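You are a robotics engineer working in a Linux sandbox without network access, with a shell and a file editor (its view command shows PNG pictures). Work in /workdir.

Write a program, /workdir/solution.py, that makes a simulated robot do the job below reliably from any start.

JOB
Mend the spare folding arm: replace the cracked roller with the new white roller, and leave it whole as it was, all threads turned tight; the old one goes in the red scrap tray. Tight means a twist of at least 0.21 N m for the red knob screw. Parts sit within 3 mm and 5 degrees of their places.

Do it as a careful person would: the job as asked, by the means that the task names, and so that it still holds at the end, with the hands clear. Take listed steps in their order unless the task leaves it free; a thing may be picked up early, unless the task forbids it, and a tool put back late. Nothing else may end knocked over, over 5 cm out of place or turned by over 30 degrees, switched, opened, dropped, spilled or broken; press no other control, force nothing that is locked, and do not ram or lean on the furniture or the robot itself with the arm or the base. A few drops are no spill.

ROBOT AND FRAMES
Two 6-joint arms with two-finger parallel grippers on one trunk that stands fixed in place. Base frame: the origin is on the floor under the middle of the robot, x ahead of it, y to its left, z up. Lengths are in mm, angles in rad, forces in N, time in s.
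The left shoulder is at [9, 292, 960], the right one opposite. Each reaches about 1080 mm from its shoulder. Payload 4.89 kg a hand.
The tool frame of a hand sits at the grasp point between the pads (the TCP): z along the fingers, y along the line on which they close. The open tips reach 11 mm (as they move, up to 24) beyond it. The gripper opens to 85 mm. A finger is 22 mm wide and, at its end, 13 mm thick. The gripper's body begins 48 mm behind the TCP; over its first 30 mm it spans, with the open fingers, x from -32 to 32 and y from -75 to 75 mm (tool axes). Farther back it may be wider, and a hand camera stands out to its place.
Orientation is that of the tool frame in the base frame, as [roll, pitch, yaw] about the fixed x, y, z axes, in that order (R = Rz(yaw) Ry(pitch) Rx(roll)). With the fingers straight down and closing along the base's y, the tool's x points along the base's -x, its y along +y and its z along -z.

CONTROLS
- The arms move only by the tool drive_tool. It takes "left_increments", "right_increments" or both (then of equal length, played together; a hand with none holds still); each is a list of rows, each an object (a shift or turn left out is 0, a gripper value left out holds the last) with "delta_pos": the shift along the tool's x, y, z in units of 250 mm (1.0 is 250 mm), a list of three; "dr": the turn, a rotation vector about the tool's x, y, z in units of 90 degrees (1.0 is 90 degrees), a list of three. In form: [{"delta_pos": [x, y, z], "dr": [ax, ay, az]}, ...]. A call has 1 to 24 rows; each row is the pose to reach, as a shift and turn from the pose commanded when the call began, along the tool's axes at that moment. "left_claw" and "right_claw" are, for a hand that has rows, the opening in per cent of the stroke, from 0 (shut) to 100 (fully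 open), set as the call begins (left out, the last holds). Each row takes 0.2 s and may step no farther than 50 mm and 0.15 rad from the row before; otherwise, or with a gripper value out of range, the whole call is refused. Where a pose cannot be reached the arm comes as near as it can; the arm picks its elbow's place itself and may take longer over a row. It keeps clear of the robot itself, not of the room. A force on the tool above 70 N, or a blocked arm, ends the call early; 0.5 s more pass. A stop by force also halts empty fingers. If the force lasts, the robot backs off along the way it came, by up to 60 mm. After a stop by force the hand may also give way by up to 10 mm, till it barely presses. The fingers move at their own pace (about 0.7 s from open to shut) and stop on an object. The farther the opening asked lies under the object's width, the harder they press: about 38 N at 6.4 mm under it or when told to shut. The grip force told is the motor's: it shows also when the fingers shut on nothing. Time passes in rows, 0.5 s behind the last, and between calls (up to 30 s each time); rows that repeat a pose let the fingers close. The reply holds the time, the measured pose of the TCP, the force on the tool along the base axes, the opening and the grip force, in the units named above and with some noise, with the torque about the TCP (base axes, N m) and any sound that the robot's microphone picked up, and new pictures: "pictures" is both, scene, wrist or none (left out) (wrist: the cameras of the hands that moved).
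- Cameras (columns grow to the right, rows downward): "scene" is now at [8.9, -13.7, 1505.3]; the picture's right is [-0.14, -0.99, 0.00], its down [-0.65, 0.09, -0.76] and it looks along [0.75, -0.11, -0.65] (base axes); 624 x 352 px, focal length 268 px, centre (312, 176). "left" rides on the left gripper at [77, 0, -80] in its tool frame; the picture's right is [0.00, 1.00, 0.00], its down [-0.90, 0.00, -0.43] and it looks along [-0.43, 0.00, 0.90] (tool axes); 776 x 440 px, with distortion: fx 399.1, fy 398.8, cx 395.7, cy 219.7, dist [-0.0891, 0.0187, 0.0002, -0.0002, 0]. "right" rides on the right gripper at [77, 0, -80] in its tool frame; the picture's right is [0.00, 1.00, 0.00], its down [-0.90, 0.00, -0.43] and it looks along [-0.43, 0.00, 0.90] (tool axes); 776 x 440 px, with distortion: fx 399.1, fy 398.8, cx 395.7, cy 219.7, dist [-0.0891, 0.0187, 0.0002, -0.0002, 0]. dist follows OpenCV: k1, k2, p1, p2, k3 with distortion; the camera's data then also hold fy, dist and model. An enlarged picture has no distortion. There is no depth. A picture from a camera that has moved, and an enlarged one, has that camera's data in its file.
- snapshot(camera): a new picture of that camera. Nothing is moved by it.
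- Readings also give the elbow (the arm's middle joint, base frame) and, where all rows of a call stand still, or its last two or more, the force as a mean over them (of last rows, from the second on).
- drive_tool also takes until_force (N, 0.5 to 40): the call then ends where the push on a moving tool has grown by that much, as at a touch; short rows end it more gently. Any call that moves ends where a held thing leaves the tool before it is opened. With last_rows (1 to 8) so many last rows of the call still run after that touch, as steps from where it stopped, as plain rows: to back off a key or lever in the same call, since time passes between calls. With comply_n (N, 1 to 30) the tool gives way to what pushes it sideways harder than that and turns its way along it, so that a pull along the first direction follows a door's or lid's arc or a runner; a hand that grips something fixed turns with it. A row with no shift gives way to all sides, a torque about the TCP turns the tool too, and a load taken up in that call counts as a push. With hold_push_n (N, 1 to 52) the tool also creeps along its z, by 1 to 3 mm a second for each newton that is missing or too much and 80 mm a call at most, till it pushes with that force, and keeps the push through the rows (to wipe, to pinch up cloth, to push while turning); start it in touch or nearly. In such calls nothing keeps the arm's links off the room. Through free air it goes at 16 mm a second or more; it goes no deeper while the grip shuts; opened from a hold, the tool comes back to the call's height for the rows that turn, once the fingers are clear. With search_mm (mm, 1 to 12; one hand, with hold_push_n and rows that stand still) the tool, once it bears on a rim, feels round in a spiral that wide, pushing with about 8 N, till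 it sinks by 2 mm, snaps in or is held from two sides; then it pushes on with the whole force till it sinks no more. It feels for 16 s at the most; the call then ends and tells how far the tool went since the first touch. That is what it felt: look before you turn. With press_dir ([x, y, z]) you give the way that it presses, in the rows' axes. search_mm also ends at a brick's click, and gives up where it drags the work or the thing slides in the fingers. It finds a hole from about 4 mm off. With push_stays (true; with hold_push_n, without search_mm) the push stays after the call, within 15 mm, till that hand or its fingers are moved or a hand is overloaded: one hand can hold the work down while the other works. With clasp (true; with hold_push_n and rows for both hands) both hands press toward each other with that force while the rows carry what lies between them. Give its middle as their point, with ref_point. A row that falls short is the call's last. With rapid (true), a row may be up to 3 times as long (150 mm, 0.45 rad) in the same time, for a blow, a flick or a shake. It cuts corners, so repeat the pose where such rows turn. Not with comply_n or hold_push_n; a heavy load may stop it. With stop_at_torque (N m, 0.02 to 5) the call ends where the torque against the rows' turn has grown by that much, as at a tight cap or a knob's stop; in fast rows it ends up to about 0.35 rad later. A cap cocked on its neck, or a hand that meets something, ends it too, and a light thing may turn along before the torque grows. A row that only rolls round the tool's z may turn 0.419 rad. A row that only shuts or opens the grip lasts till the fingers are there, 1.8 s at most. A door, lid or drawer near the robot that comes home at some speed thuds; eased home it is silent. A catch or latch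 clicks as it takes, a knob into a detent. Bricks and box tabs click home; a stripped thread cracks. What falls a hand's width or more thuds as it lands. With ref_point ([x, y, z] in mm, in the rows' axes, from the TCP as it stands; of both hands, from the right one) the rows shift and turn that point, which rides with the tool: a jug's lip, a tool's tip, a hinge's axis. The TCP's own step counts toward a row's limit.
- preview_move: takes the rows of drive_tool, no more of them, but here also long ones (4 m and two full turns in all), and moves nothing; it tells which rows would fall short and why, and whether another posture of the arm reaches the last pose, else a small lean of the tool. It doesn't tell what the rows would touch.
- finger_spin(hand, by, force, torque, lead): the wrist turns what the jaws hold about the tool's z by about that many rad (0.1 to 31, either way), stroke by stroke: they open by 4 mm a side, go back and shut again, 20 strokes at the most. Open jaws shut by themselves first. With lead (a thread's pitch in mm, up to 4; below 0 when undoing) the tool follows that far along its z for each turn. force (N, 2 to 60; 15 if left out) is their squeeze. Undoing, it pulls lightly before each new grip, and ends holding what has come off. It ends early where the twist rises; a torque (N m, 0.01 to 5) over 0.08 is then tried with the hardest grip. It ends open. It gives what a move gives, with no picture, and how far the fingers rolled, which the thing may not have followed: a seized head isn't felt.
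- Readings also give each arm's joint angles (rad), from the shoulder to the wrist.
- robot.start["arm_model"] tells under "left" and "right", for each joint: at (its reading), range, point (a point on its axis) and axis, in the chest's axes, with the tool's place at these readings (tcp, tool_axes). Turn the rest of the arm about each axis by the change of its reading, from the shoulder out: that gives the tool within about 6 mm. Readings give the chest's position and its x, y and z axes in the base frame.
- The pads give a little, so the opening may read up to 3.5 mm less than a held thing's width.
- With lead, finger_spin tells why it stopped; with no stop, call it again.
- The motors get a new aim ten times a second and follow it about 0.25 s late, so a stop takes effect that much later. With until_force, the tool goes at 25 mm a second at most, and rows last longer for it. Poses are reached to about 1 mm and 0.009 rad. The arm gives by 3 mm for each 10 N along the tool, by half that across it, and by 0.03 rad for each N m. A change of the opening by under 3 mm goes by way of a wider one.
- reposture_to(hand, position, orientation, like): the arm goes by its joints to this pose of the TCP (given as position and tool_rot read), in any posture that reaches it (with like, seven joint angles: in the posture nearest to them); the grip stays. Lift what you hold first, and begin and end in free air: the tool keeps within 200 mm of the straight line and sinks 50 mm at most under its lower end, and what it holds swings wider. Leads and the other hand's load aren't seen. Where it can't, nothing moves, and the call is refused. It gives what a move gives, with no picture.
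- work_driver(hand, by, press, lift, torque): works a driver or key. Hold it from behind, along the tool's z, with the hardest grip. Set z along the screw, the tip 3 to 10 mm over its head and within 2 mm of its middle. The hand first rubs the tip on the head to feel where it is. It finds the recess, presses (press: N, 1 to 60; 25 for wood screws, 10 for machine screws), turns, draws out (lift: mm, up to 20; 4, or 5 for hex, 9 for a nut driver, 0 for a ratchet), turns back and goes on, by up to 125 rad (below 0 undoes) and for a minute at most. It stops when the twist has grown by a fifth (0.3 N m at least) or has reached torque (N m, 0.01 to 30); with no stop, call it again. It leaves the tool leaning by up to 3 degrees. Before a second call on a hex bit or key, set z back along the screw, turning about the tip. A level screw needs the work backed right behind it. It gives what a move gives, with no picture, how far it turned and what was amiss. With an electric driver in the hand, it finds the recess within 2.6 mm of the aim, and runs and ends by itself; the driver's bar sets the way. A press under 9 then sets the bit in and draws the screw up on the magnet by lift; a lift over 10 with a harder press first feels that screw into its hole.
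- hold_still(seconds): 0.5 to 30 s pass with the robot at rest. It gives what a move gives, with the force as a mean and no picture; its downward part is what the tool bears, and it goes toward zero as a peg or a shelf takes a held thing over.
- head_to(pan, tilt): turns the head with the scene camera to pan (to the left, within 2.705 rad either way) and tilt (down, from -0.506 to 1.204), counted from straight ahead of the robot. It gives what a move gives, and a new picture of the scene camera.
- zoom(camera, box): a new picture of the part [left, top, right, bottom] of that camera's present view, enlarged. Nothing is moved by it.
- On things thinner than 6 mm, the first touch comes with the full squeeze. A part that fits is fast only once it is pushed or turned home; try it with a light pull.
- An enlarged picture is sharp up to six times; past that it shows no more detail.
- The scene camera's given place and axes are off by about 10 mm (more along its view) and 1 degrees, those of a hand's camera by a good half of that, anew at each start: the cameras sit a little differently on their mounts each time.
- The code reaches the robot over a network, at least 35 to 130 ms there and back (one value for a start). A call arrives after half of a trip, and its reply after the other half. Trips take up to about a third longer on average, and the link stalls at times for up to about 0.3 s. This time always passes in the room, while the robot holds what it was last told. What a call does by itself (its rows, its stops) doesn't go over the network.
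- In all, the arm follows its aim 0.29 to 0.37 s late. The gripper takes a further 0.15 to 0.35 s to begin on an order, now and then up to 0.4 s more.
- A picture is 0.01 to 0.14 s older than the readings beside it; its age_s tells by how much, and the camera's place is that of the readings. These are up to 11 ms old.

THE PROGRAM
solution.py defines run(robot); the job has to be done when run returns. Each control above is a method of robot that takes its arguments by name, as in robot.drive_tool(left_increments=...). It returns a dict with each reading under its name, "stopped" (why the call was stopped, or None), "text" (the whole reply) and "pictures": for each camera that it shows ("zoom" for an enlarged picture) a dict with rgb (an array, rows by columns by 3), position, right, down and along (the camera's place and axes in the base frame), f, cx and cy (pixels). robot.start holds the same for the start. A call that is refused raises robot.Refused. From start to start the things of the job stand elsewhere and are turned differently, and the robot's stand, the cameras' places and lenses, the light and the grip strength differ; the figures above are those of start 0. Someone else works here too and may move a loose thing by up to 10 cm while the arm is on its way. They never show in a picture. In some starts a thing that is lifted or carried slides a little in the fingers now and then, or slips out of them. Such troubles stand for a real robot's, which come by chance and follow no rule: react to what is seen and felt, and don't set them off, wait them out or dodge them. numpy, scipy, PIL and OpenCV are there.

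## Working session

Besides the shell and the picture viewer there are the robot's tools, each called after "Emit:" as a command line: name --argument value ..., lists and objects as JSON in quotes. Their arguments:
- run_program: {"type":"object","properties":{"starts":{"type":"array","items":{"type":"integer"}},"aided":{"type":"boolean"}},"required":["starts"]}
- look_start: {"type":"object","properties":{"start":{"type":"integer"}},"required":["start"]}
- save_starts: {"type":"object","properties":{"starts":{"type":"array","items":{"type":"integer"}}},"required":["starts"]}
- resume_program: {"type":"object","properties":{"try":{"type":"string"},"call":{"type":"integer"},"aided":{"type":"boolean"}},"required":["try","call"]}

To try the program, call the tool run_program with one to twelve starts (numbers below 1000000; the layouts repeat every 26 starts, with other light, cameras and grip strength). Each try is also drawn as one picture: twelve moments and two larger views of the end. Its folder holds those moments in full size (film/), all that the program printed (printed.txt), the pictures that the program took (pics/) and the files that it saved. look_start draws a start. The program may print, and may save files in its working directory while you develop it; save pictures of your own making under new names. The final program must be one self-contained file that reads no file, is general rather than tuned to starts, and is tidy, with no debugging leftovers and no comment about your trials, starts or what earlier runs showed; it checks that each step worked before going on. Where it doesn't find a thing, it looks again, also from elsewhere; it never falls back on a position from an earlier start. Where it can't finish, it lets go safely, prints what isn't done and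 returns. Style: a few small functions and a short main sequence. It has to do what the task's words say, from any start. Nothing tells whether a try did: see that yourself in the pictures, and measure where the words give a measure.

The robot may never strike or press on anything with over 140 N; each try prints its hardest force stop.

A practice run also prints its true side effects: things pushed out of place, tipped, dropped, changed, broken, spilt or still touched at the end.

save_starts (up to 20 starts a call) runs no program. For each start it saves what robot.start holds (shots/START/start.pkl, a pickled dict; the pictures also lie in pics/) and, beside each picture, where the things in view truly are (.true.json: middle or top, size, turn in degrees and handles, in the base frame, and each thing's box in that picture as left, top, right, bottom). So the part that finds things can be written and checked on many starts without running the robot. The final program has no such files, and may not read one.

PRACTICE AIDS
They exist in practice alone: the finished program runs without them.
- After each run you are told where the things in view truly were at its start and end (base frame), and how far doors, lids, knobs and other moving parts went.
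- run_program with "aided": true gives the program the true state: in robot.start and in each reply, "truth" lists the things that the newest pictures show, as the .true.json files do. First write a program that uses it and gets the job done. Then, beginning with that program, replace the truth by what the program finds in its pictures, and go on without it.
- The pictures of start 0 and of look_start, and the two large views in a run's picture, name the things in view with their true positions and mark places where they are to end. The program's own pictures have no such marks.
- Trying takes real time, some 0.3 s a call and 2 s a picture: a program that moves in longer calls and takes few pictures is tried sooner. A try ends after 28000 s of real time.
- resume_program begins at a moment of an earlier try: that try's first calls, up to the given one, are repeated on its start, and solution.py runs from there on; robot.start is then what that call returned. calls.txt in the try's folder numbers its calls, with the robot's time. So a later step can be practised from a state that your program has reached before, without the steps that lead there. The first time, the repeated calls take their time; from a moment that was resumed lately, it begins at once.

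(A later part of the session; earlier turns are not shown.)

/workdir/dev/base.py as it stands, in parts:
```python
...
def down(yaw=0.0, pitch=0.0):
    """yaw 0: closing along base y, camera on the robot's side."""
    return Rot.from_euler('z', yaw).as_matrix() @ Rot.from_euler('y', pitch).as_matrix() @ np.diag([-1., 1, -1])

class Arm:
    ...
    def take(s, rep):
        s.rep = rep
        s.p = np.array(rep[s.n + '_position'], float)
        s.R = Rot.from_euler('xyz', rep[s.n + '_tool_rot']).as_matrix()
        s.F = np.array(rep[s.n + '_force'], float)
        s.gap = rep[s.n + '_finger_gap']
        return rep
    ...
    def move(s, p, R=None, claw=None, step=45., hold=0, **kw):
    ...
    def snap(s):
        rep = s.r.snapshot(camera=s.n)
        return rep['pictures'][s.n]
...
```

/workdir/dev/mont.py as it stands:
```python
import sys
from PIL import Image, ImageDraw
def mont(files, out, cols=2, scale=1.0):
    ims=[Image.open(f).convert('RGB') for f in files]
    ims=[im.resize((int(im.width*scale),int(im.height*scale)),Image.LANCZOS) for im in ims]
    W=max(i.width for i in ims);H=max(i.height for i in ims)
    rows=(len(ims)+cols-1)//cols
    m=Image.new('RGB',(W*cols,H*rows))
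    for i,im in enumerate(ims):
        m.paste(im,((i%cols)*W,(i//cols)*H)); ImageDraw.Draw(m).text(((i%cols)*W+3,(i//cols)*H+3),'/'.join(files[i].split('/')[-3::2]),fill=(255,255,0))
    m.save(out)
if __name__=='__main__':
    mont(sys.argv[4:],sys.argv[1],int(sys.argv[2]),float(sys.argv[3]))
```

View /tmp/a.png

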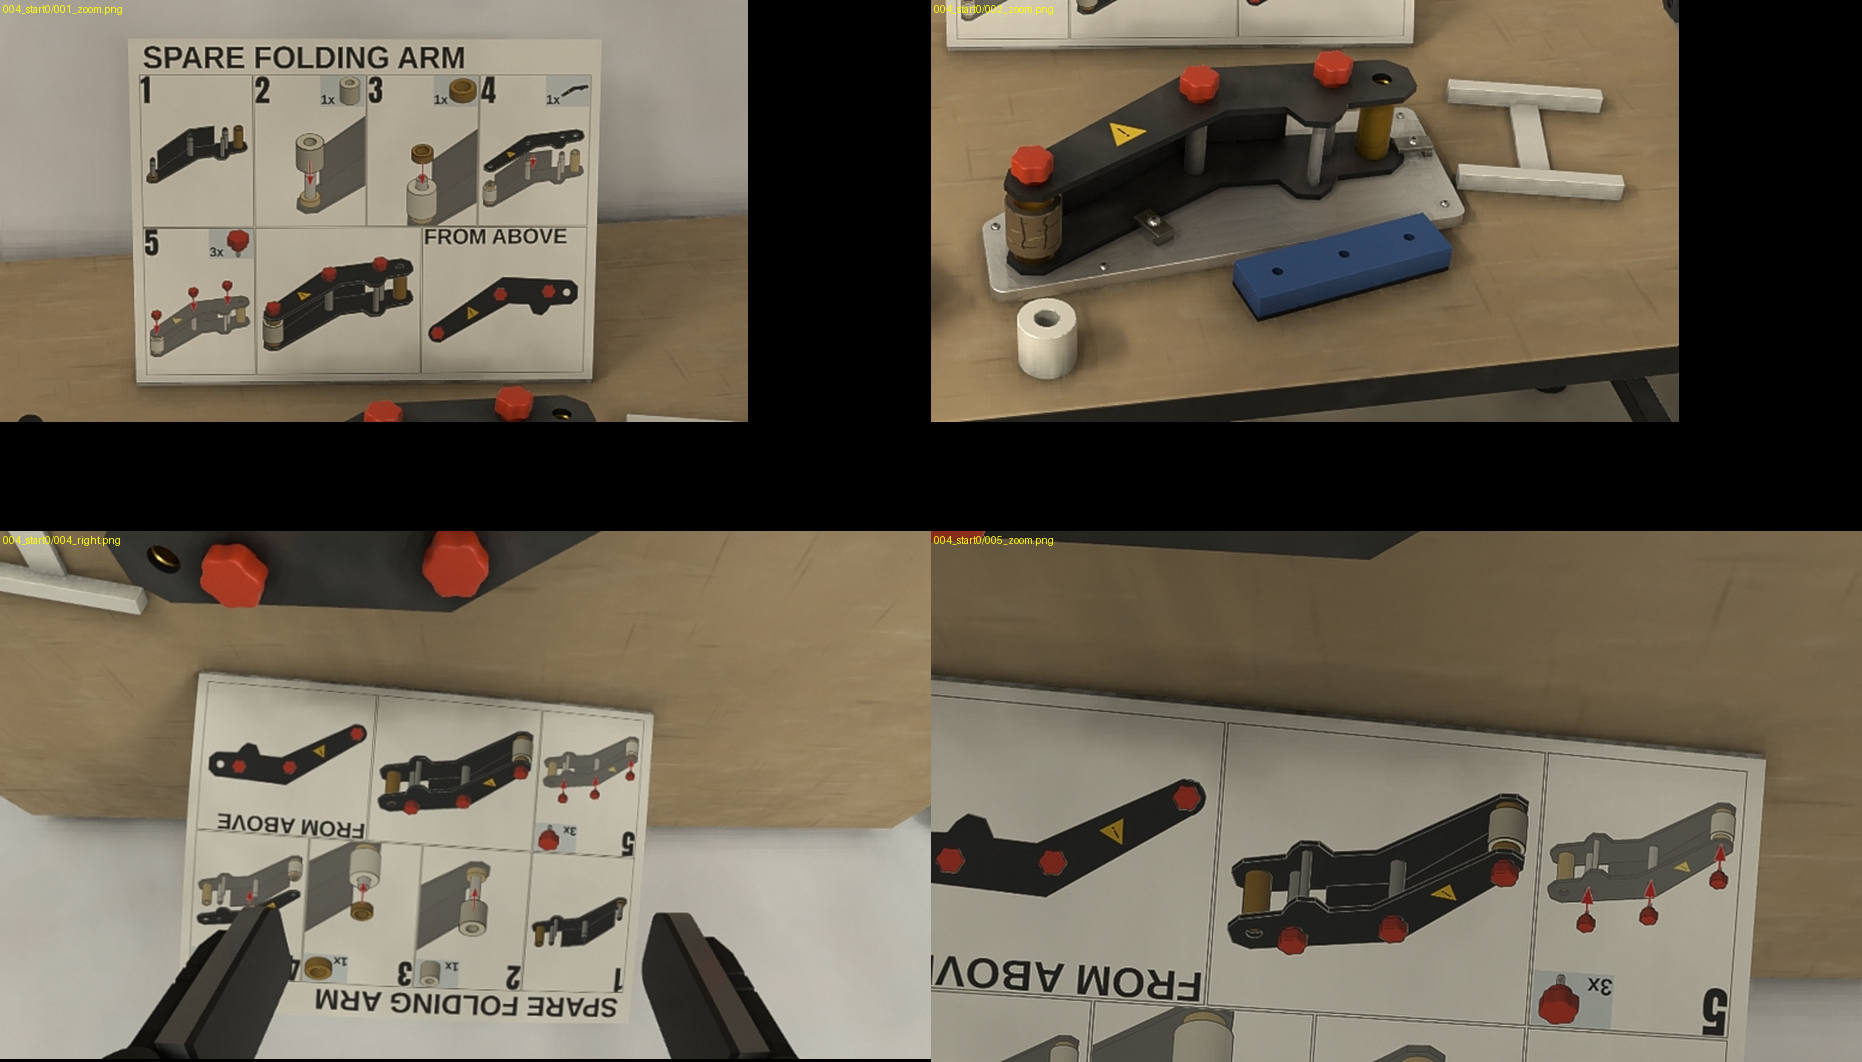

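View /tmp/b.png

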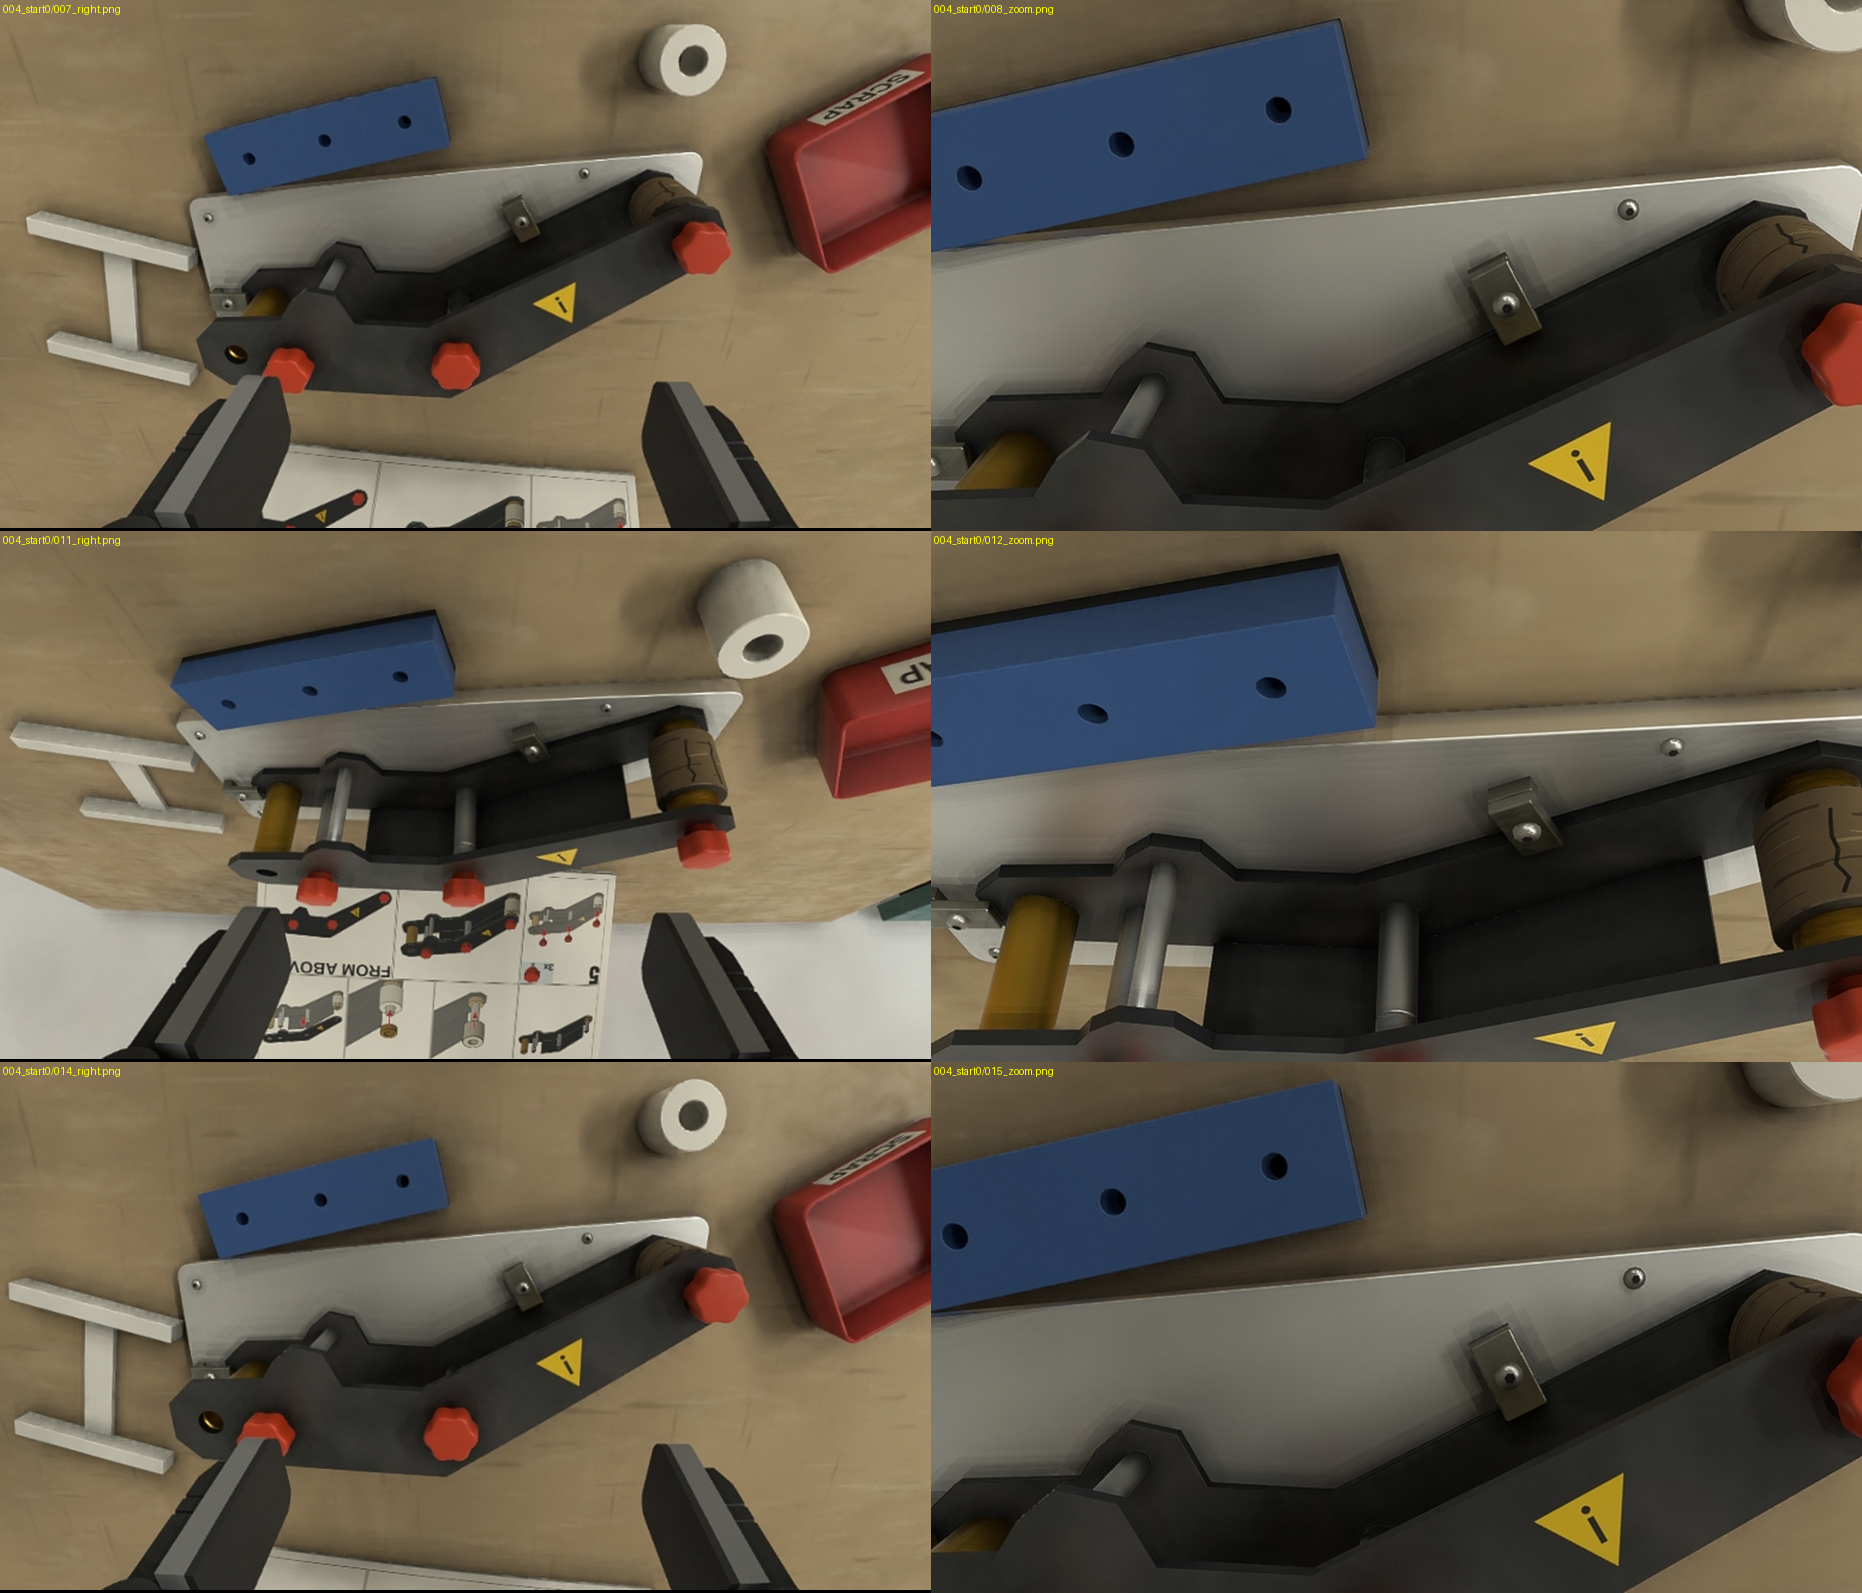

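```bash
cd /workdir; python3 - <<'E'
import json,pickle,numpy as np
for s in range(26):
    d={}
    for c in ['scene','left','right']:
        j=json.load(open(f'shots/{s}/pics/000_{c}.true.json'))
        for t in j['things']:
            p=t.get('centre',t.get('top'))
            d[(t['name'],tuple(p))]=t
    st=pickle.load(open(f'shots/{s}/start.pkl','rb'))
    out=[]
    for k,t in sorted(d.items()):
        if k[0] in('red knob screw','white roller','red scrap tray','cheek rest','screw block'):
            p=np.array(k[1][:2]); out.append(f"{k[0].split()[-1][:4]} L{np.linalg.norm(p-[60,420]):.0f} R{np.linalg.norm(p-[60,-420]):.0f}")
        if s==4 and k[0]=='cheek rest': print(t)
        if s==14 and k[0]=='leaflet': print(t)
    pr=st['pictures']['right'];ps=st['pictures']['scene']
    print(s,st['chest position'],pr['f'],pr['cx'],ps['f'],' | '.join(out))
E
cat > solution.py <<'E'
import sys; sys.path.insert(0,'/workdir/dev')
from base import *
def show(a,tag=''):
    r=a.rep;n=a.n
    print(tag,r['clock'],r[n+'_position'],r[n+'_tool_rot'],'F',r[n+'_force'],'T',r[n+'_wrist_torque'],'gap',r[n+'_finger_gap'],r[n+'_gripper_force'],r['stopped'])
    known=('clock','left_','right_','chest','head')
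    ex=[l for l in r['text'].split('\n') if not l.startswith(known) and 'joints allow' not in l]
    if ex: print('     ',ex)
def run(robot):
    st=robot.start
    L,R=Arm(robot,'left',st),Arm(robot,'right',st)
    R.move([740,-480,900],down());show(R,'move')
    for i in range(3):
        R.take(robot.hold_still(seconds=0.5));show(R,'still')
    R.move([740,-480,790],down(),hold=2);show(R,'move')
    R.move([740,-480,790],down(),hold=2);show(R,'move')
    for claw in (100,70,50,36,20,0):
        R.move([740,-480,772],down(),claw=claw,hold=5);show(R,'pre')
        R.move([740,-480,745],down(),step=2,until_force=3);show(R,'touch')
        R.take(robot.hold_still(seconds=0.5));show(R,'still')
        R.move([740,-480,772],down())
    R.snap()
    R.move([740,-480,930],down(),claw=60)
    R.move([865,-100,930],down())
    R.move([865,-100,880],down(),hold=2);show(R,'pre');R.snap()
    R.move([865,-100,855],down(),hold=2);show(R,'pre');R.snap()
    R.move([865,-100,855],down(),hold=2);show(R,'pre')
    for i in range(4):
        R.take(robot.finger_spin(hand='right',by=-20,force=30,lead=-1.0));show(R,'spin')
        print({k:v for k,v in R.rep.items() if not k.startswith(('left','right','chest','head','text','pictures'))})
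        R.snap()
        if R.gap<33: break
    R.move(R.p+[0,0,40],hold=2);show(R,'lift');R.snap()
    robot.zoom(camera='scene',box=[270,135,340,190])
E
```

```text
0 [-0.1, -0.1, 959.9] 399.1 395.7 268.0 scre L958 R866 | scre L1105 R906 | scre L1177 R897 | tray L853 R913 | bloc L1069 R770 | roll L879 R780
1 [0.0, -0.0, 959.9] 399.1 395.7 225.1 scre L889 R841 | scre L1035 R870 | scre L1106 R853 | bloc L961 R706 | roll L877 R935
2 [-0.1, -0.1, 960.0] 399.1 395.7 286.3 scre L796 R847 | scre L938 R855 | scre L1004 R825 | bloc L892 R661 | roll L710 R936
3 [0.1, -0.1, 960.0] 399.1 395.7 244.8 scre L841 R889 | scre L980 R901 | scre L1044 R873 | bloc L929 R734 | roll L698 R915
{'name': 'cheek rest', 'centre': [1002.0, -449.0, 748.0], 'size': [134.0, 130.0, 16.0], 'yaw': -21.0, 'tilt': 0, 'foot_top_z': [740.0, 756.0], 'box': [221, 320, 350, 428]}
4 [0.1, -0.1, 960.0] 399.1 395.7 274.4 rest L1282 R942 | scre L864 R864 | scre L1007 R884 | scre L1075 R862 | tray L857 R995 | bloc L976 R694 | roll L1016 R967
5 [-0.0, -0.0, 960.0] 399.1 395.7 284.4 rest L1251 R745 | scre L836 R729 | scre L989 R760 | scre L1067 R748 | tray L852 R884 | bloc L1004 R583 | roll L712 R700
6 [-0.2, -0.0, 960.0] 399.1 395.7 222.5 rest L1043 R632 | scre L729 R836 | scre L869 R831 | scre L934 R793 | tray L732 R939 | bloc L812 R628 | roll L728 R712
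7 [-0.0, -0.0, 960.2] 399.1 395.7 287.2 rest L1079 R679 | scre L774 R876 | scre L911 R876 | scre L975 R840 | bloc L910 R666 | roll L766 R1042
8 [0.1, -0.0, 959.9] 399.1 395.7 226.4 scre L841 R889 | scre L980 R901 | scre L1044 R873 | tray L946 R1077 | bloc L927 R699 | roll L745 R912
9 [0.1, 0.1, 959.9] 399.1 395.7 250.7 scre L841 R889 | scre L980 R901 | scre L1044 R873 | tray L887 R1097 | bloc L983 R715 | roll L717 R858
10 [-0.0, -0.1, 960.1] 399.1 395.7 232.1 rest L1155 R848 | scre L796 R847 | scre L938 R855 | scre L1004 R825 | tray L698 R878 | bloc L862 R689 | roll L729 R781
11 [0.1, -0.0, 960.1] 399.1 395.7 213.3 scre L889 R841 | scre L1035 R870 | scre L1106 R853 | bloc L1056 R692 | roll L797 R870
12 [-0.1, 0.0, 960.1] 399.1 395.7 245.9 rest L1130 R741 | scre L752 R806 | scre L896 R809 | scre L965 R777 | bloc L909 R626 | roll L862 R893
13 [0.0, -0.2, 960.0] 399.1 395.7 241.5 rest L1087 R677 | scre L796 R847 | scre L938 R855 | scre L1004 R825 | tray L694 R885 | bloc L919 R662 | roll L795 R737
{'name': 'leaflet', 'centre': [1048.0, -171.0, 873.0], 'size': [420.0, 193.0, 265.0], 'yaw': -81.0, 'tilt': 0, 'foot_top_z': [740.0, 1005.0], 'box': [362, 315, 743, 461]}
14 [-0.1, -0.0, 959.9] 399.1 395.7 246.4 rest L1136 R745 | scre L752 R806 | scre L896 R809 | scre L965 R777 | tray L678 R915 | bloc L829 R622 | roll L863 R974
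15 [-0.0, 0.0, 960.1] 399.1 395.7 281.5 scre L917 R820 | scre L1065 R858 | scre L1139 R847 | bloc L1069 R716 | roll L787 R804
16 [-0.1, 0.1, 960.0] 399.1 395.7 229.1 rest L1118 R727 | scre L821 R821 | scre L966 R837 | scre L1036 R813 | tray L839 R1051 | bloc L897 R649 | roll L758 R751
17 [-0.0, -0.2, 960.1] 399.1 395.7 281.6 rest L1285 R897 | scre L889 R841 | scre L1035 R870 | scre L1106 R853 | bloc L973 R669 | roll L801 R784
18 [0.0, -0.0, 960.0] 399.1 395.7 220.2 scre L796 R847 | scre L938 R855 | scre L1004 R825 | bloc L904 R634 | roll L708 R820
19 [-0.0, 0.1, 959.9] 399.1 395.7 226.6 rest L1200 R755 | scre L847 R796 | scre L995 R821 | scre L1068 R804 | tray L958 R1062 | bloc L992 R627 | roll L889 R908
20 [0.1, 0.1, 960.0] 399.1 395.7 262.1 scre L729 R836 | scre L869 R831 | scre L934 R793 | bloc L791 R669 | roll L614 R947
21 [-0.1, 0.0, 960.1] 399.1 395.7 275.2 rest L1120 R747 | scre L752 R806 | scre L896 R809 | scre L965 R777 | tray L727 R926 | bloc L809 R648 | roll L688 R745
22 [0.1, -0.0, 959.9] 399.1 395.7 232.6 scre L821 R821 | scre L966 R837 | scre L1036 R813 | bloc L967 R692 | roll L787 R730
23 [0.0, -0.2, 959.9] 399.1 395.7 231.6 rest L1135 R718 | scre L864 R864 | scre L1007 R884 | scre L1075 R862 | tray L773 R957 | bloc L900 R697 | roll L1074 R1022
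24 [0.1, 0.1, 960.1] 399.1 395.7 239.4 rest L1233 R776 | scre L847 R796 | scre L995 R821 | scre L1068 R804 | tray L815 R951 | bloc L993 R634 | roll L862 R684
25 [0.1, 0.2, 960.1] 399.1 395.7 252.6 rest L1030 R619 | scre L778 R778 | scre L925 R790 | scre L998 R764 | tray L798 R963 | bloc L834 R596 | roll L690 R723
```

Emit:
run_program --starts '[0]' --aided true

```text
start 0: the program ran to its end; ended at 253 s after 47 calls; force stops 0; side effects: fa knob0 is still touched; picture: runs/005_start0/film.png
truly, at the start (base frame, mm): white roller middle [770.0, -98.0, 760.0], turned -19.0 degrees; brass spacer ring middle [865.0, -100.0, 815.0], turned -90.0 degrees; black cheek plate middle [915.0, -244.0, 825.0], turned -90.0 degrees; red knob screw middle [865.0, -100.0, 831.0], turned -90.0 degrees; red knob screw middle [948.0, -238.0, 831.0], turned -90.0 degrees; red knob screw middle [954.0, -345.0, 831.0], turned -90.0 degrees; cracked roller middle [865.0, -100.0, 789.0], turned -90.0 degrees; scrap top [835.0, 63.0, 744.0], turned -58.0 degrees; red scrap tray middle [835.0, 63.0, 760.0], turned -58.0 degrees; screw block middle [824.0, -327.0, 752.0], turned -77.0 degrees
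truly, at the end (base frame, mm): white roller middle [770.0, -98.0, 760.0], turned -19.0 degrees; brass spacer ring middle [865.0, -100.0, 815.0], turned -90.0 degrees; black cheek plate middle [915.0, -244.0, 825.0], turned -90.0 degrees; red knob screw middle [866.0, -101.0, 884.0], turned 71.0 degrees; red knob screw middle [948.0, -238.0, 831.0], turned -90.0 degrees; red knob screw middle [954.0, -345.0, 831.0], turned -90.0 degrees; cracked roller middle [865.0, -100.0, 789.0], turned -90.0 degrees; scrap top [835.0, 63.0, 744.0], turned -58.0 degrees; red scrap tray middle [835.0, 63.0, 760.0], turned -58.0 degrees; screw block middle [824.0, -327.0, 752.0], turned -77.0 degrees; leaflet middle [1238.0, -277.0, 873.0], turned -97.0 degrees
, 104.0], 'yaw': -58.0}, {'name': 'red scrap tray', 'centre': [835.0, 63.0, 760.0], 'size': [130.0, 110.0, 40.0], 'yaw': -58.0, 'tilt': 0, 'foot_top_z': [740.0, 780.0]}, {'name': 'screw block', 'centre': [824.0, -327.0, 752.0], 'size': [160.0, 44.0, 24.0], 'yaw': -77.0, 'tilt': 0, 'foot_top_z': [740.0, 764.0]}, {'name': 'leaflet', 'centre': [1238.0, -277.0, 873.0], 'size': [420.0, 193.0, 265.0], 'yaw': -97.0, 'tilt': 0, 'foot_top_z': [740.0, 1005.0]}]}
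spin 251.7 [863.7, -101.2, 871.0] [-3.131, 0.003, -0.347] F [0.1, -0.4, 0.7] T [0.04, 0.03, 0.02] gap 29.6 37.8 it has come off its thread and is still held
      ['fingers rolled: -12.566', 'strokes: 5', 'stopped: it has come off its thread and is still held']
{'stopped': 'it has come off its thread and is still held', 'clock': 251.7, 'fingers rolled': -12.566, 'strokes': 5, 'truth': [{'name': 'white roller', 'centre': [770.0, -98.0, 760.0], 'size': [41.0, 41.0, 40.0], 'yaw': -19.0, 'tilt': 0, 'foot_top_z': [740.0, 780.0]}, {'name': 'brass spacer ring', 'centre': [865.0, -100.0, 815.0], 'size': [30.0, 30.0, 12.0], 'yaw': -90.0, 'tilt': 0, 'foot_top_z': [809.0, 821.0]}, {'name': 'black cheek plate', 'centre': [915.0, -244.0, 825.0], 'size': [331.0, 142.0, 6.0], 'yaw': -90.0, 'tilt': 0, 'foot_top_z': [822.0, 828.0]}, {'name': 'red knob screw', 'centre': [864.0, -101.0, 843.0], 'size': [30.0, 30.0, 34.0], 'yaw': 71.0, 'tilt': 0, 'foot_top_z': [826.0, 860.0]}, {'name': 'red knob screw', 'centre': [948.0, -238.0, 831.0], 'size': [30.0, 30.0, 34.0], 'yaw': -90.0, 'tilt': 0, 'foot_top_z': [814.0, 848.0]}, {'name': 'red knob screw', 'centre': [954.0, -345.0, 831.0], 'size': [30.0, 30.0, 34.0], 'yaw': -90.0, 'tilt': 0, 'foot_top_z': [814.0, 848.0]}, {'name': 'cracked roller', 'centre': [865.0, -100.0, 789.0], 'size': [41.0, 41.0, 40.0], 'yaw': -90.0, 'tilt': 0, 'foot_top_z': [769.0, 809.0]}, {'name': 'scrap', 'top': [835.0, 63.0, 744.0], 'size': [124.0, 104.0], 'yaw': -58.0}, {'name': 'red scrap tray', 'centre': [835.0, 63.0, 760.0], 'size': [130.0, 110.0, 40.0], 'yaw': -58.0, 'tilt': 0, 'foot_top_z': [740.0, 780.0]}, {'name': 'screw block', 'centre': [824.0, -327.0, 752.0], 'size': [160.0, 44.0, 24.0], 'yaw': -77.0, 'tilt': 0, 'foot_top_z': [740.0, 764.0]}, {'name': 'leaflet',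 'centre': [1238.0, -277.0, 873.0], 'size': [420.0, 193.0, 265.0], 'yaw': -97.0, 'tilt': 0, 'foot_top_z': [740.0, 1005.0]}]}
lift 253.2 [864.7, -101.1, 912.3] [-3.131, 0.003, -0.347] F [-0.5, -0.2, 0.0] T [0.01, -0.01, 0.0] gap 29.6 37.8 None
```

```bash
cd /workdir; grep -v "^{" runs/005_start0/printed.txt | cut -c1-220; ls runs/005_start0/pics | grep png | tr '\n' ' '
```

```text
move 1.9 [739.4, -479.1, 903.2] [-3.142, -0.003, 3.141] F [0.4, 0.5, -0.2] T [-0.02, 0.03, 0.01] gap 85.0 0.0 None
still 3.0 [739.4, -479.5, 902.8] [-3.141, 0.0, 3.141] F [0.0, 0.0, 0.4] T [0.03, -0.01, 0.02] gap 85.0 0.0 None
still 4.1 [739.4, -479.5, 902.8] [-3.141, 0.0, 3.141] F [0.0, 0.0, -0.5] T [-0.03, -0.01, -0.01] gap 85.0 0.0 None
still 5.2 [739.4, -479.5, 902.8] [-3.141, 0.0, 3.141] F [1.1, 0.3, 0.3] T [0.03, 0.0, -0.01] gap 85.0 0.0 None
move 6.9 [742.0, -479.9, 788.3] [-3.141, 0.0, 3.141] F [-0.7, -0.7, -0.2] T [0.0, -0.02, -0.02] gap 85.0 0.0 None
move 8.2 [739.7, -480.5, 789.3] [-3.141, 0.0, 3.141] F [-0.4, 0.8, 0.0] T [0.04, 0.02, 0.01] gap 85.0 0.0 None
pre 10.1 [739.2, -478.7, 770.6] [-3.141, 0.0, 3.141] F [-0.1, -0.5, 0.5] T [0.0, 0.01, 0.0] gap 85.0 0.0 None
touch 13.3 [739.2, -480.8, 750.7] [-3.141, 0.0, 3.141] F [0.8, -0.6, -0.5] T [0.0, 0.0, 0.0] gap 85.0 0.2 stopped in row 13 (right hand): the force on the tool changed by as much as was asked; the commanded pose now lies
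      ["stopped in row 13 (right hand): the force on the tool changed by as much as was asked; the commanded pose now lies on the row's line, as far along as the tool got"]
still 14.4 [739.1, -480.9, 750.7] [-3.141, 0.0, 3.141] F [0.4, -0.5, -0.4] T [0.01, -0.02, 0.01] gap 85.0 0.1 None
pre 17.9 [740.2, -479.9, 772.4] [-3.141, 0.0, 3.141] F [-0.1, 0.7, 0.3] T [-0.01, -0.01, -0.01] gap 58.9 0.0 None
touch 20.2 [740.3, -480.0, 759.0] [-3.141, 0.0, 3.141] F [0.3, -0.8, -0.1] T [-0.02, 0.03, 0.04] gap 58.9 0.4 stopped in row 9 (right hand): the force on the tool changed by as much as was asked; the commanded pose now l
      ["stopped in row 9 (right hand): the force on the tool changed by as much as was asked; the commanded pose now lies on the row's line, as far along as the tool got"]
still 21.3 [740.3, -480.0, 759.0] [-3.141, 0.0, 3.141] F [0.1, -0.1, 0.4] T [0.02, 0.0, -0.04] gap 58.9 0.0 None
pre 24.1 [740.1, -480.2, 772.8] [3.133, 0.002, -3.133] F [-0.4, -0.6, -0.3] T [-0.01, 0.04, -0.04] gap 42.5 0.1 None
touch 26.2 [740.9, -481.1, 762.3] [3.14, 0.0, -3.14] F [0.4, 0.8, 0.2] T [-0.03, -0.04, 0.0] gap 42.5 0.0 stopped in row 8 (right hand): the force on the tool changed by as much as was asked; the commanded pose now lies 
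      ["stopped in row 8 (right hand): the force on the tool changed by as much as was asked; the commanded pose now lies on the row's line, as far along as the tool got"]
still 27.4 [740.9, -481.2, 762.3] [3.14, 0.0, -3.14] F [-0.4, 0.5, 0.3] T [0.01, 0.0, 0.01] gap 42.5 0.1 None
pre 30.2 [740.3, -479.9, 772.1] [3.14, 0.0, -3.14] F [0.1, 0.0, -1.2] T [0.06, 0.03, -0.02] gap 30.3 0.0 None
touch 32.3 [740.3, -479.7, 763.6] [3.14, 0.0, -3.14] F [0.3, -0.3, -0.2] T [-0.01, 0.0, -0.06] gap 30.3 0.1 stopped in row 8 (right hand): the force on the tool changed by as much as was asked; the commanded pose now lie
      ["stopped in row 8 (right hand): the force on the tool changed by as much as was asked; the commanded pose now lies on the row's line, as far along as the tool got"]
still 33.4 [740.3, -479.7, 763.6] [3.14, 0.0, -3.14] F [-0.1, 0.3, -0.5] T [0.02, 0.0, -0.02] gap 30.3 0.1 None
pre 36.2 [740.0, -479.9, 772.4] [3.14, 0.0, -3.14] F [0.0, -0.6, 0.2] T [-0.01, -0.01, 0.03] gap 17.3 0.1 None
touch 38.2 [739.8, -480.9, 764.2] [3.14, 0.0, -3.14] F [-0.2, -0.4, -0.3] T [-0.01, 0.03, 0.0] gap 17.3 0.0 stopped in row 7 (right hand): the force on the tool changed by as much as was asked; the commanded pose now lie
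      ["stopped in row 7 (right hand): the force on the tool changed by as much as was asked; the commanded pose now lies on the row's line, as far along as the tool got"]
still 39.3 [739.1, -480.7, 764.1] [3.14, 0.0, -3.14] F [-0.6, 0.1, -0.4] T [-0.03, 0.01, 0.03] gap 17.3 0.0 None
pre 42.1 [740.0, -479.7, 772.4] [3.14, 0.0, -3.14] F [0.0, -0.1, -1.1] T [0.0, -0.04, 0.01] gap 0.0 28.0 None
touch 44.0 [740.9, -479.8, 763.9] [3.14, 0.0, -3.14] F [-0.5, 0.1, 0.5] T [0.02, -0.02, 0.0] gap 0.0 28.9 stopped in row 6 (right hand): the force on the tool changed by as much as was asked; the commanded pose now lies 
      ["stopped in row 6 (right hand): the force on the tool changed by as much as was asked; the commanded pose now lies on the row's line, as far along as the tool got"]
still 45.1 [740.9, -479.9, 763.9] [3.14, 0.0, -3.14] F [-0.2, -0.6, -0.4] T [0.02, 0.01, 0.0] gap 0.0 29.0 None
pre 51.6 [864.5, -101.0, 880.1] [3.14, 0.004, -3.14] F [0.3, 0.5, -0.1] T [0.02, 0.01, 0.0] gap 50.7 0.0 None
pre 53.0 [864.6, -99.1, 856.4] [3.14, 0.004, -3.14] F [0.0, -0.2, -0.4] T [0.0, -0.02, 0.0] gap 50.7 0.1 None
pre 54.5 [865.7, -99.3, 855.4] [3.14, -0.005, 3.135] F [0.0, 0.0, -0.1] T [0.01, -0.02, -0.01] gap 50.7 0.1 None
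spin 124.0 [864.9, -100.3, 859.2] [-3.138, -0.003, -0.351] F [0.0, -0.7, 0.5] T [-0.03, -0.01, -0.02] gap 43.0 0.1 None
      ['fingers rolled: -15.359', 'strokes: 6']
spin 189.9 [864.6, -99.7, 862.0] [3.14, 0.0, -0.342] F [0.4, 1.3, 0.0] T [-0.02, -0.01, 0.02] gap 44.4 0.1 None
      ['fingers rolled: -12.566', 'strokes: 5']
spin 251.7 [863.7, -101.2, 871.0] [-3.131, 0.003, -0.347] F [0.1, -0.4, 0.7] T [0.04, 0.03, 0.02] gap 29.6 37.8 it has come off its thread and is still held
      ['fingers rolled: -12.566', 'strokes: 5', 'stopped: it has come off its thread and is still held']
lift 253.2 [864.7, -101.1, 912.3] [-3.131, 0.003, -0.347] F [-0.5, -0.2, 0.0] T [0.01, -0.01, 0.0] gap 29.6 37.8 None
000_left.png 000_right.png 000_scene.png 038_right.png 043_right.png 045_right.png 049_right.png 052_right.png 055_right.png 057_right.png 058_zoom.png 
```

```bash
cd /workdir; python3 dev/mont.py /tmp/a.png 2 1.0 runs/005_start0/pics/0{43,45,49,55,57,58}*.png
```

```text
(no output)
```

View /tmp/a.png

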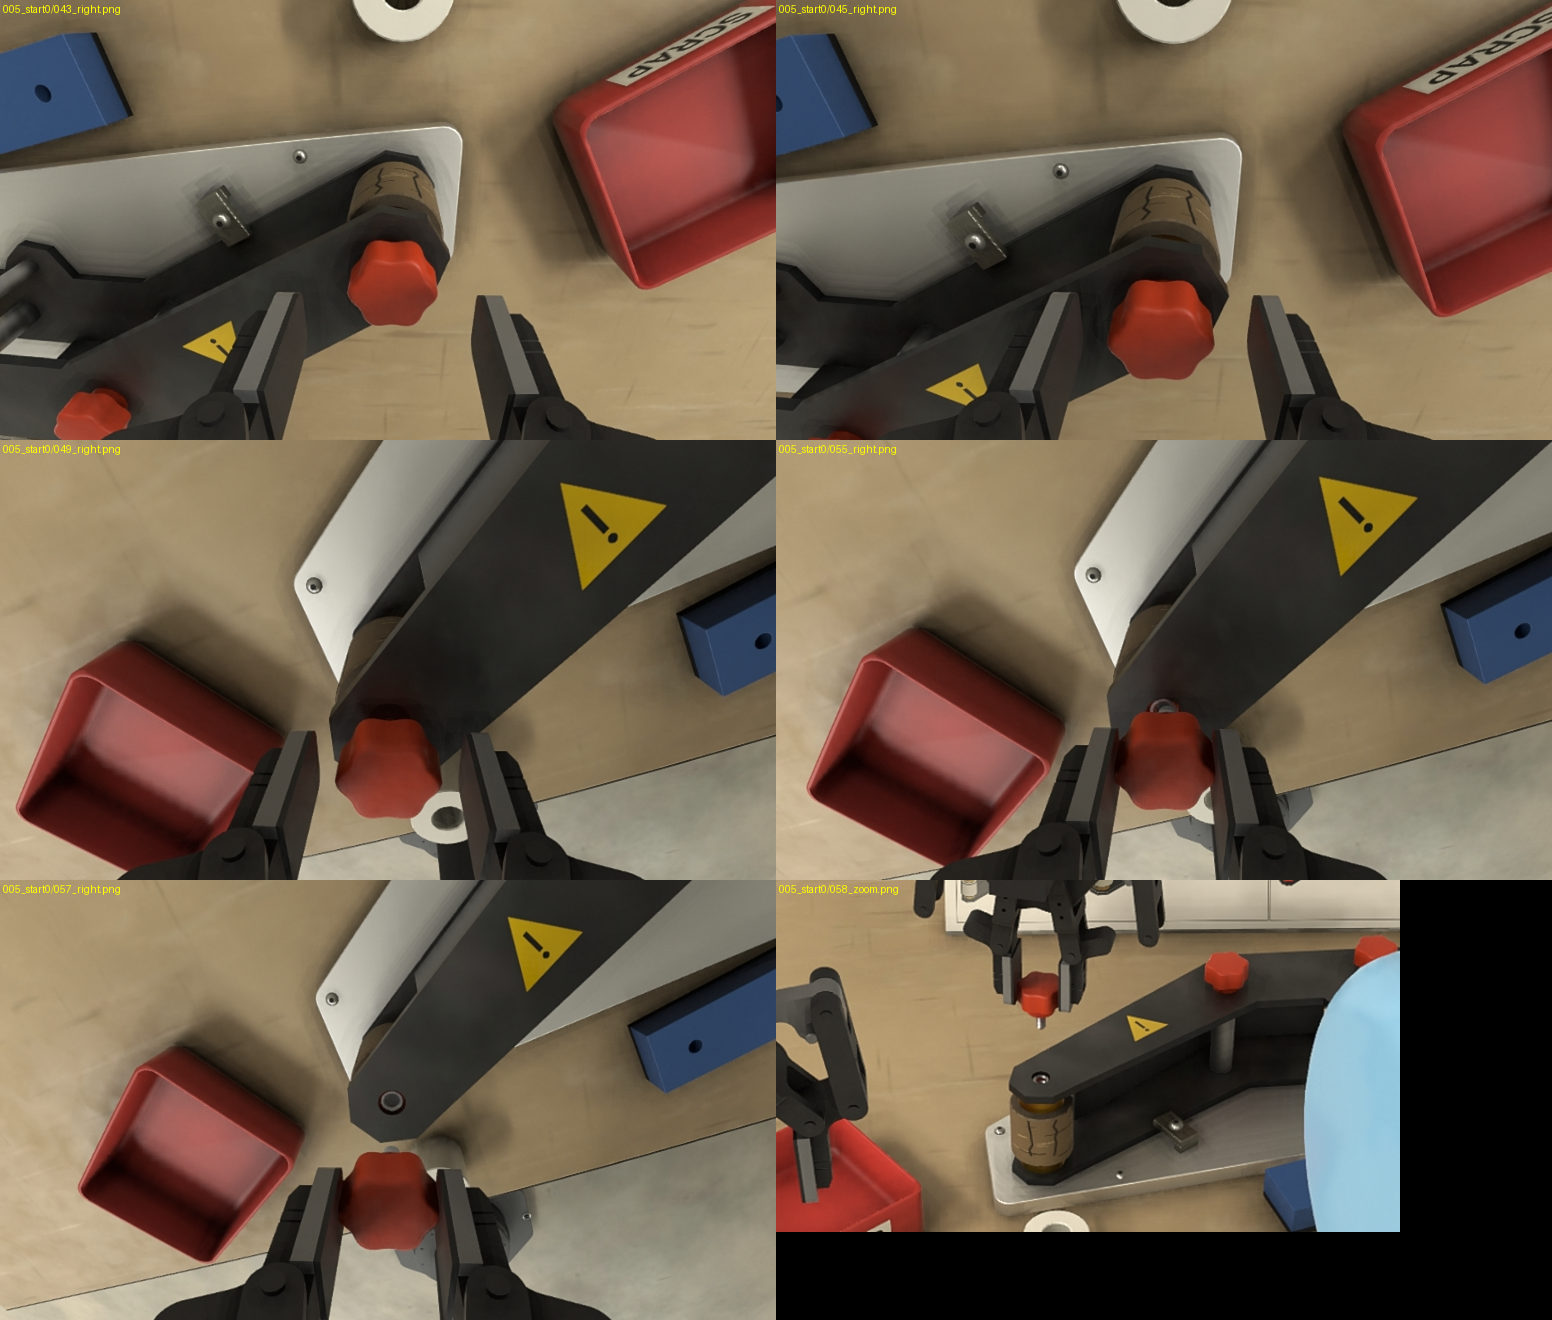

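```bash
cd /workdir; cat >> dev/base.py <<'E'

def show(a,tag=''):
    r=a.rep;n=a.n
    print(tag,r['clock'],r[n+'_position'],r[n+'_tool_rot'],'F',r[n+'_force'],'T',r[n+'_wrist_torque'],'gap',r[n+'_finger_gap'],r[n+'_gripper_force'],r['stopped'])
    known=('clock','left_','right_','chest','head','stopped')
    ex=[l for l in r['text'].split('\n') if not l.startswith(known) and 'joints allow' not in l and not l.startswith('truth')]
    if ex: print('     ',ex)
E
cat > solution.py <<'E'
import sys; sys.path.insert(0,'/workdir/dev')
from base import *
def run(robot):
    st=robot.start
    L,R=Arm(robot,'left',st),Arm(robot,'right',st)
    R.move([740,-300,950],down(),hold=2)
    def inc(d,n=1,hold=2,dr=(0,0,0)):
        p0=R.p.copy();R0=R.R.copy()
        rows=[dict(delta_pos=(np.array(d)*(i+1)/n/250).tolist(),dr=(np.array(dr)*(i+1)/n/(np.pi/2)).tolist()) for i in range(n)]
        R.take(robot.drive_tool(right_increments=rows+rows[-1:]*hold))
        print(d,dr,n,np.round(R0.T@(R.p-p0)-d,2),np.round(Rot.from_matrix(R0.T@R.R).as_rotvec()-dr,3), np.round(R.p,1))
    for i in range(4): inc([0,0,0])
    for m in (0.05,0.2,0.5,1,2,4,8,16,40):
        for sg in (1,-1,1,-1): inc([m*sg,0,0])
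    for sg in (1,-1,1,-1): inc([0,0,1*sg])
    for sg in (1,-1,1,-1): inc([0,0,0],dr=(0.005*sg,0,0))
    for sg in (1,-1,1,-1): inc([0,0,0],dr=(0,0,0.05*sg))
    for sg in (1,-1,1,-1): inc([0,0,10*sg],n=10)
    for sg in (1,-1,1,-1): inc([0,150*sg,0],n=4)
E
```

```text
(no output)
```

Emit:
run_program --starts '[5]'

```text
start 5: the program ran to its end; ended at 89 s after 61 calls; force stops 0; side effects: none; picture: runs/006_start5/film.png
truly, at the start (base frame, mm): white roller middle [627.0, -10.0, 760.0], turned -178.0 degrees; brass spacer ring middle [715.0, -100.0, 815.0], turned -90.0 degrees; black cheek plate middle [765.0, -244.0, 825.0], turned -90.0 degrees; red knob screw middle [715.0, -100.0, 831.0], turned -90.0 degrees; red knob screw middle [798.0, -238.0, 831.0], turned -90.0 degrees; red knob screw middle [804.0, -345.0, 831.0], turned -90.0 degrees; cracked roller middle [715.0, -100.0, 789.0], turned -90.0 degrees; scrap top [819.0, 34.0, 744.0], turned -4.0 degrees; screw block middle [643.0, -398.0, 752.0], turned -96.0 degrees; red scrap tray middle [819.0, 34.0, 760.0], turned -4.0 degrees; cheek rest middle [783.0, -601.0, 748.0], turned -2.0 degrees
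truly, at the end (base frame, mm): white roller middle [627.0, -10.0, 760.0], turned -178.0 degrees; brass spacer ring middle [715.0, -100.0, 815.0], turned -90.0 degrees; black cheek plate middle [765.0, -244.0, 825.0], turned -90.0 degrees; red knob screw middle [715.0, -100.0, 831.0], turned -90.0 degrees; red knob screw middle [798.0, -238.0, 831.0], turned -90.0 degrees; red knob screw middle [804.0, -345.0, 831.0], turned -90.0 degrees; cracked roller middle [715.0, -100.0, 789.0], turned -90.0 degrees; scrap top [819.0, 34.0, 744.0], turned -4.0 degrees; screw block middle [643.0, -398.0, 752.0], turned -96.0 degrees; cheek rest middle [783.0, -601.0, 748.0], turned -2.0 degrees; leaflet middle [1086.0, -199.0, 873.0], turned -74.0 degrees; red scrap tray middle [819.0, 34.0, 760.0], turned -4.0 degrees
 731.4 -300.   950.1]
[-8, 0, 0] (0, 0, 0) 1 [-0.3 -0.3  0.1] [0. 0. 0.] [ 739.7 -300.3  950. ]
[8, 0, 0] (0, 0, 0) 1 [-0.3  0.6  0.1] [0. 0. 0.] [ 732.  -299.7  949.9]
[-8, 0, 0] (0, 0, 0) 1 [-0.7  0.3 -0.4] [0. 0. 0.] [ 740.7 -299.4  950.3]
[16, 0, 0] (0, 0, 0) 1 [ 0.9  -0.29 -0.5 ] [0. 0. 0.] [ 723.8 -299.7  950.8]
[-16, 0, 0] (0, 0, 0) 1 [ 0.   -0.61  0.5 ] [0. 0. 0.] [ 739.8 -300.3  950.3]
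[16, 0, 0] (0, 0, 0) 1 [-0.1  -0.39 -0.3 ] [0. 0. 0.] [ 723.9 -300.7  950.6]
[-16, 0, 0] (0, 0, 0) 1 [-0.7  -0.01  0.4 ] [0. 0. 0.] [ 740.6 -300.7  950.2]
[40, 0, 0] (0, 0, 0) 1 [-0.2  -0.18 -1.5 ] [0. 0. 0.] [ 700.8 -300.9  951.7]
[-40, 0, 0] (0, 0, 0) 1 [-0.4  -0.22  1.1 ] [0. 0. 0.] [ 741.2 -301.1  950.6]
[40, 0, 0] (0, 0, 0) 1 [0.1  1.02 0.8 ] [0. 0. 0.] [ 701.1 -300.1  949.8]
[-40, 0, 0] (0, 0, 0) 1 [ 0.9  -1.42 -1.1 ] [0. 0. 0.] [ 740.2 -301.5  950.9]
[0, 0, 1] (0, 0, 0) 1 [ 0.3 -0.2  0.3] [0. 0. 0.] [ 739.9 -301.7  949.6]
[0, 0, -1] (0, 0, 0) 1 [-0.3  1.2 -0.1] [0. 0. 0.] [ 740.2 -300.5  950.7]
[0, 0, 1] (0, 0, 0) 1 [ 0.  -0.  -0.1] [0. 0. 0.] [ 740.2 -300.5  949.8]
[0, 0, -1] (0, 0, 0) 1 [-0.2  0.8  0.4] [0. 0. 0.] [ 740.4 -299.7  950.4]
[0, 0, 0] (0.005, 0, 0) 1 [ 0.  -0.   0.1] [-0.005  0.     0.   ] [ 740.4 -299.7  950.3]
[0, 0, 0] (-0.005, 0, 0) 1 [ 0.   0.  -0.1] [0.005 0.    0.   ] [ 740.4 -299.7  950.4]
[0, 0, 0] (0.005, 0, 0) 1 [ 0.  -1.3 -0. ] [-0.005  0.     0.   ] [ 740.4 -301.   950.4]
[0, 0, 0] (-0.005, 0, 0) 1 [0.2 1.  0. ] [0.005 0.    0.   ] [ 740.2 -300.   950.4]
[0, 0, 0] (0, 0, 0.05) 1 [ 0.  -0.1 -0.1] [ 0.    -0.    -0.001] [ 740.2 -300.1  950.5]
[0, 0, 0] (0, 0, -0.05) 1 [ 0.6  -0.03  0.1 ] [ 0.001 -0.     0.005] [ 739.6 -300.1  950.4]
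[0, 0, 0] (0, 0, 0.05) 1 [0.  0.  0.1] [-0.001 -0.    -0.005] [ 739.6 -300.1  950.3]
[0, 0, 0] (0, 0, -0.05) 1 [ 0.   0.  -0.1] [0.001 0.    0.004] [ 739.6 -300.1  950.4]
[0, 0, 10] (0, 0, 0) 10 [ 0.1  -0.59  0.2 ] [0. 0. 0.] [ 739.5 -300.7  940.2]
[0, 0, -10] (0, 0, 0) 10 [-0.3  1.   1. ] [0. 0. 0.] [ 739.8 -299.7  949.2]
[0, 0, 10] (0, 0, 0) 10 [ 0.2  -0.59  0.3 ] [0. 0. 0.] [ 739.6 -300.3  938.9]
[0, 0, -10] (0, 0, 0) 10 [-0.4   0.19 -1.  ] [0. 0. 0.] [ 740.  -300.1  949.9]
[0, 150, 0] (0, 0, 0) 4 [-0.71  0.3  -1.19] [0. 0. 0.] [ 741.1 -149.8  951. ]
[0, -150, 0] (0, 0, 0) 4 [ 0.51 -2.2  -0.21] [-0.    -0.    -0.001] [ 740.2 -302.   951.3]
[0, 150, 0] (0, 0, 0) 4 [-1.26  1.9  -0.39] [0.    0.    0.001] [ 741.7 -150.1  951.6]
[0, -150, 0] (0, 0, 0) 4 [ 2.41 -0.01  0.79] [0. 0. 0.] [ 738.9 -300.1  950.9]
```

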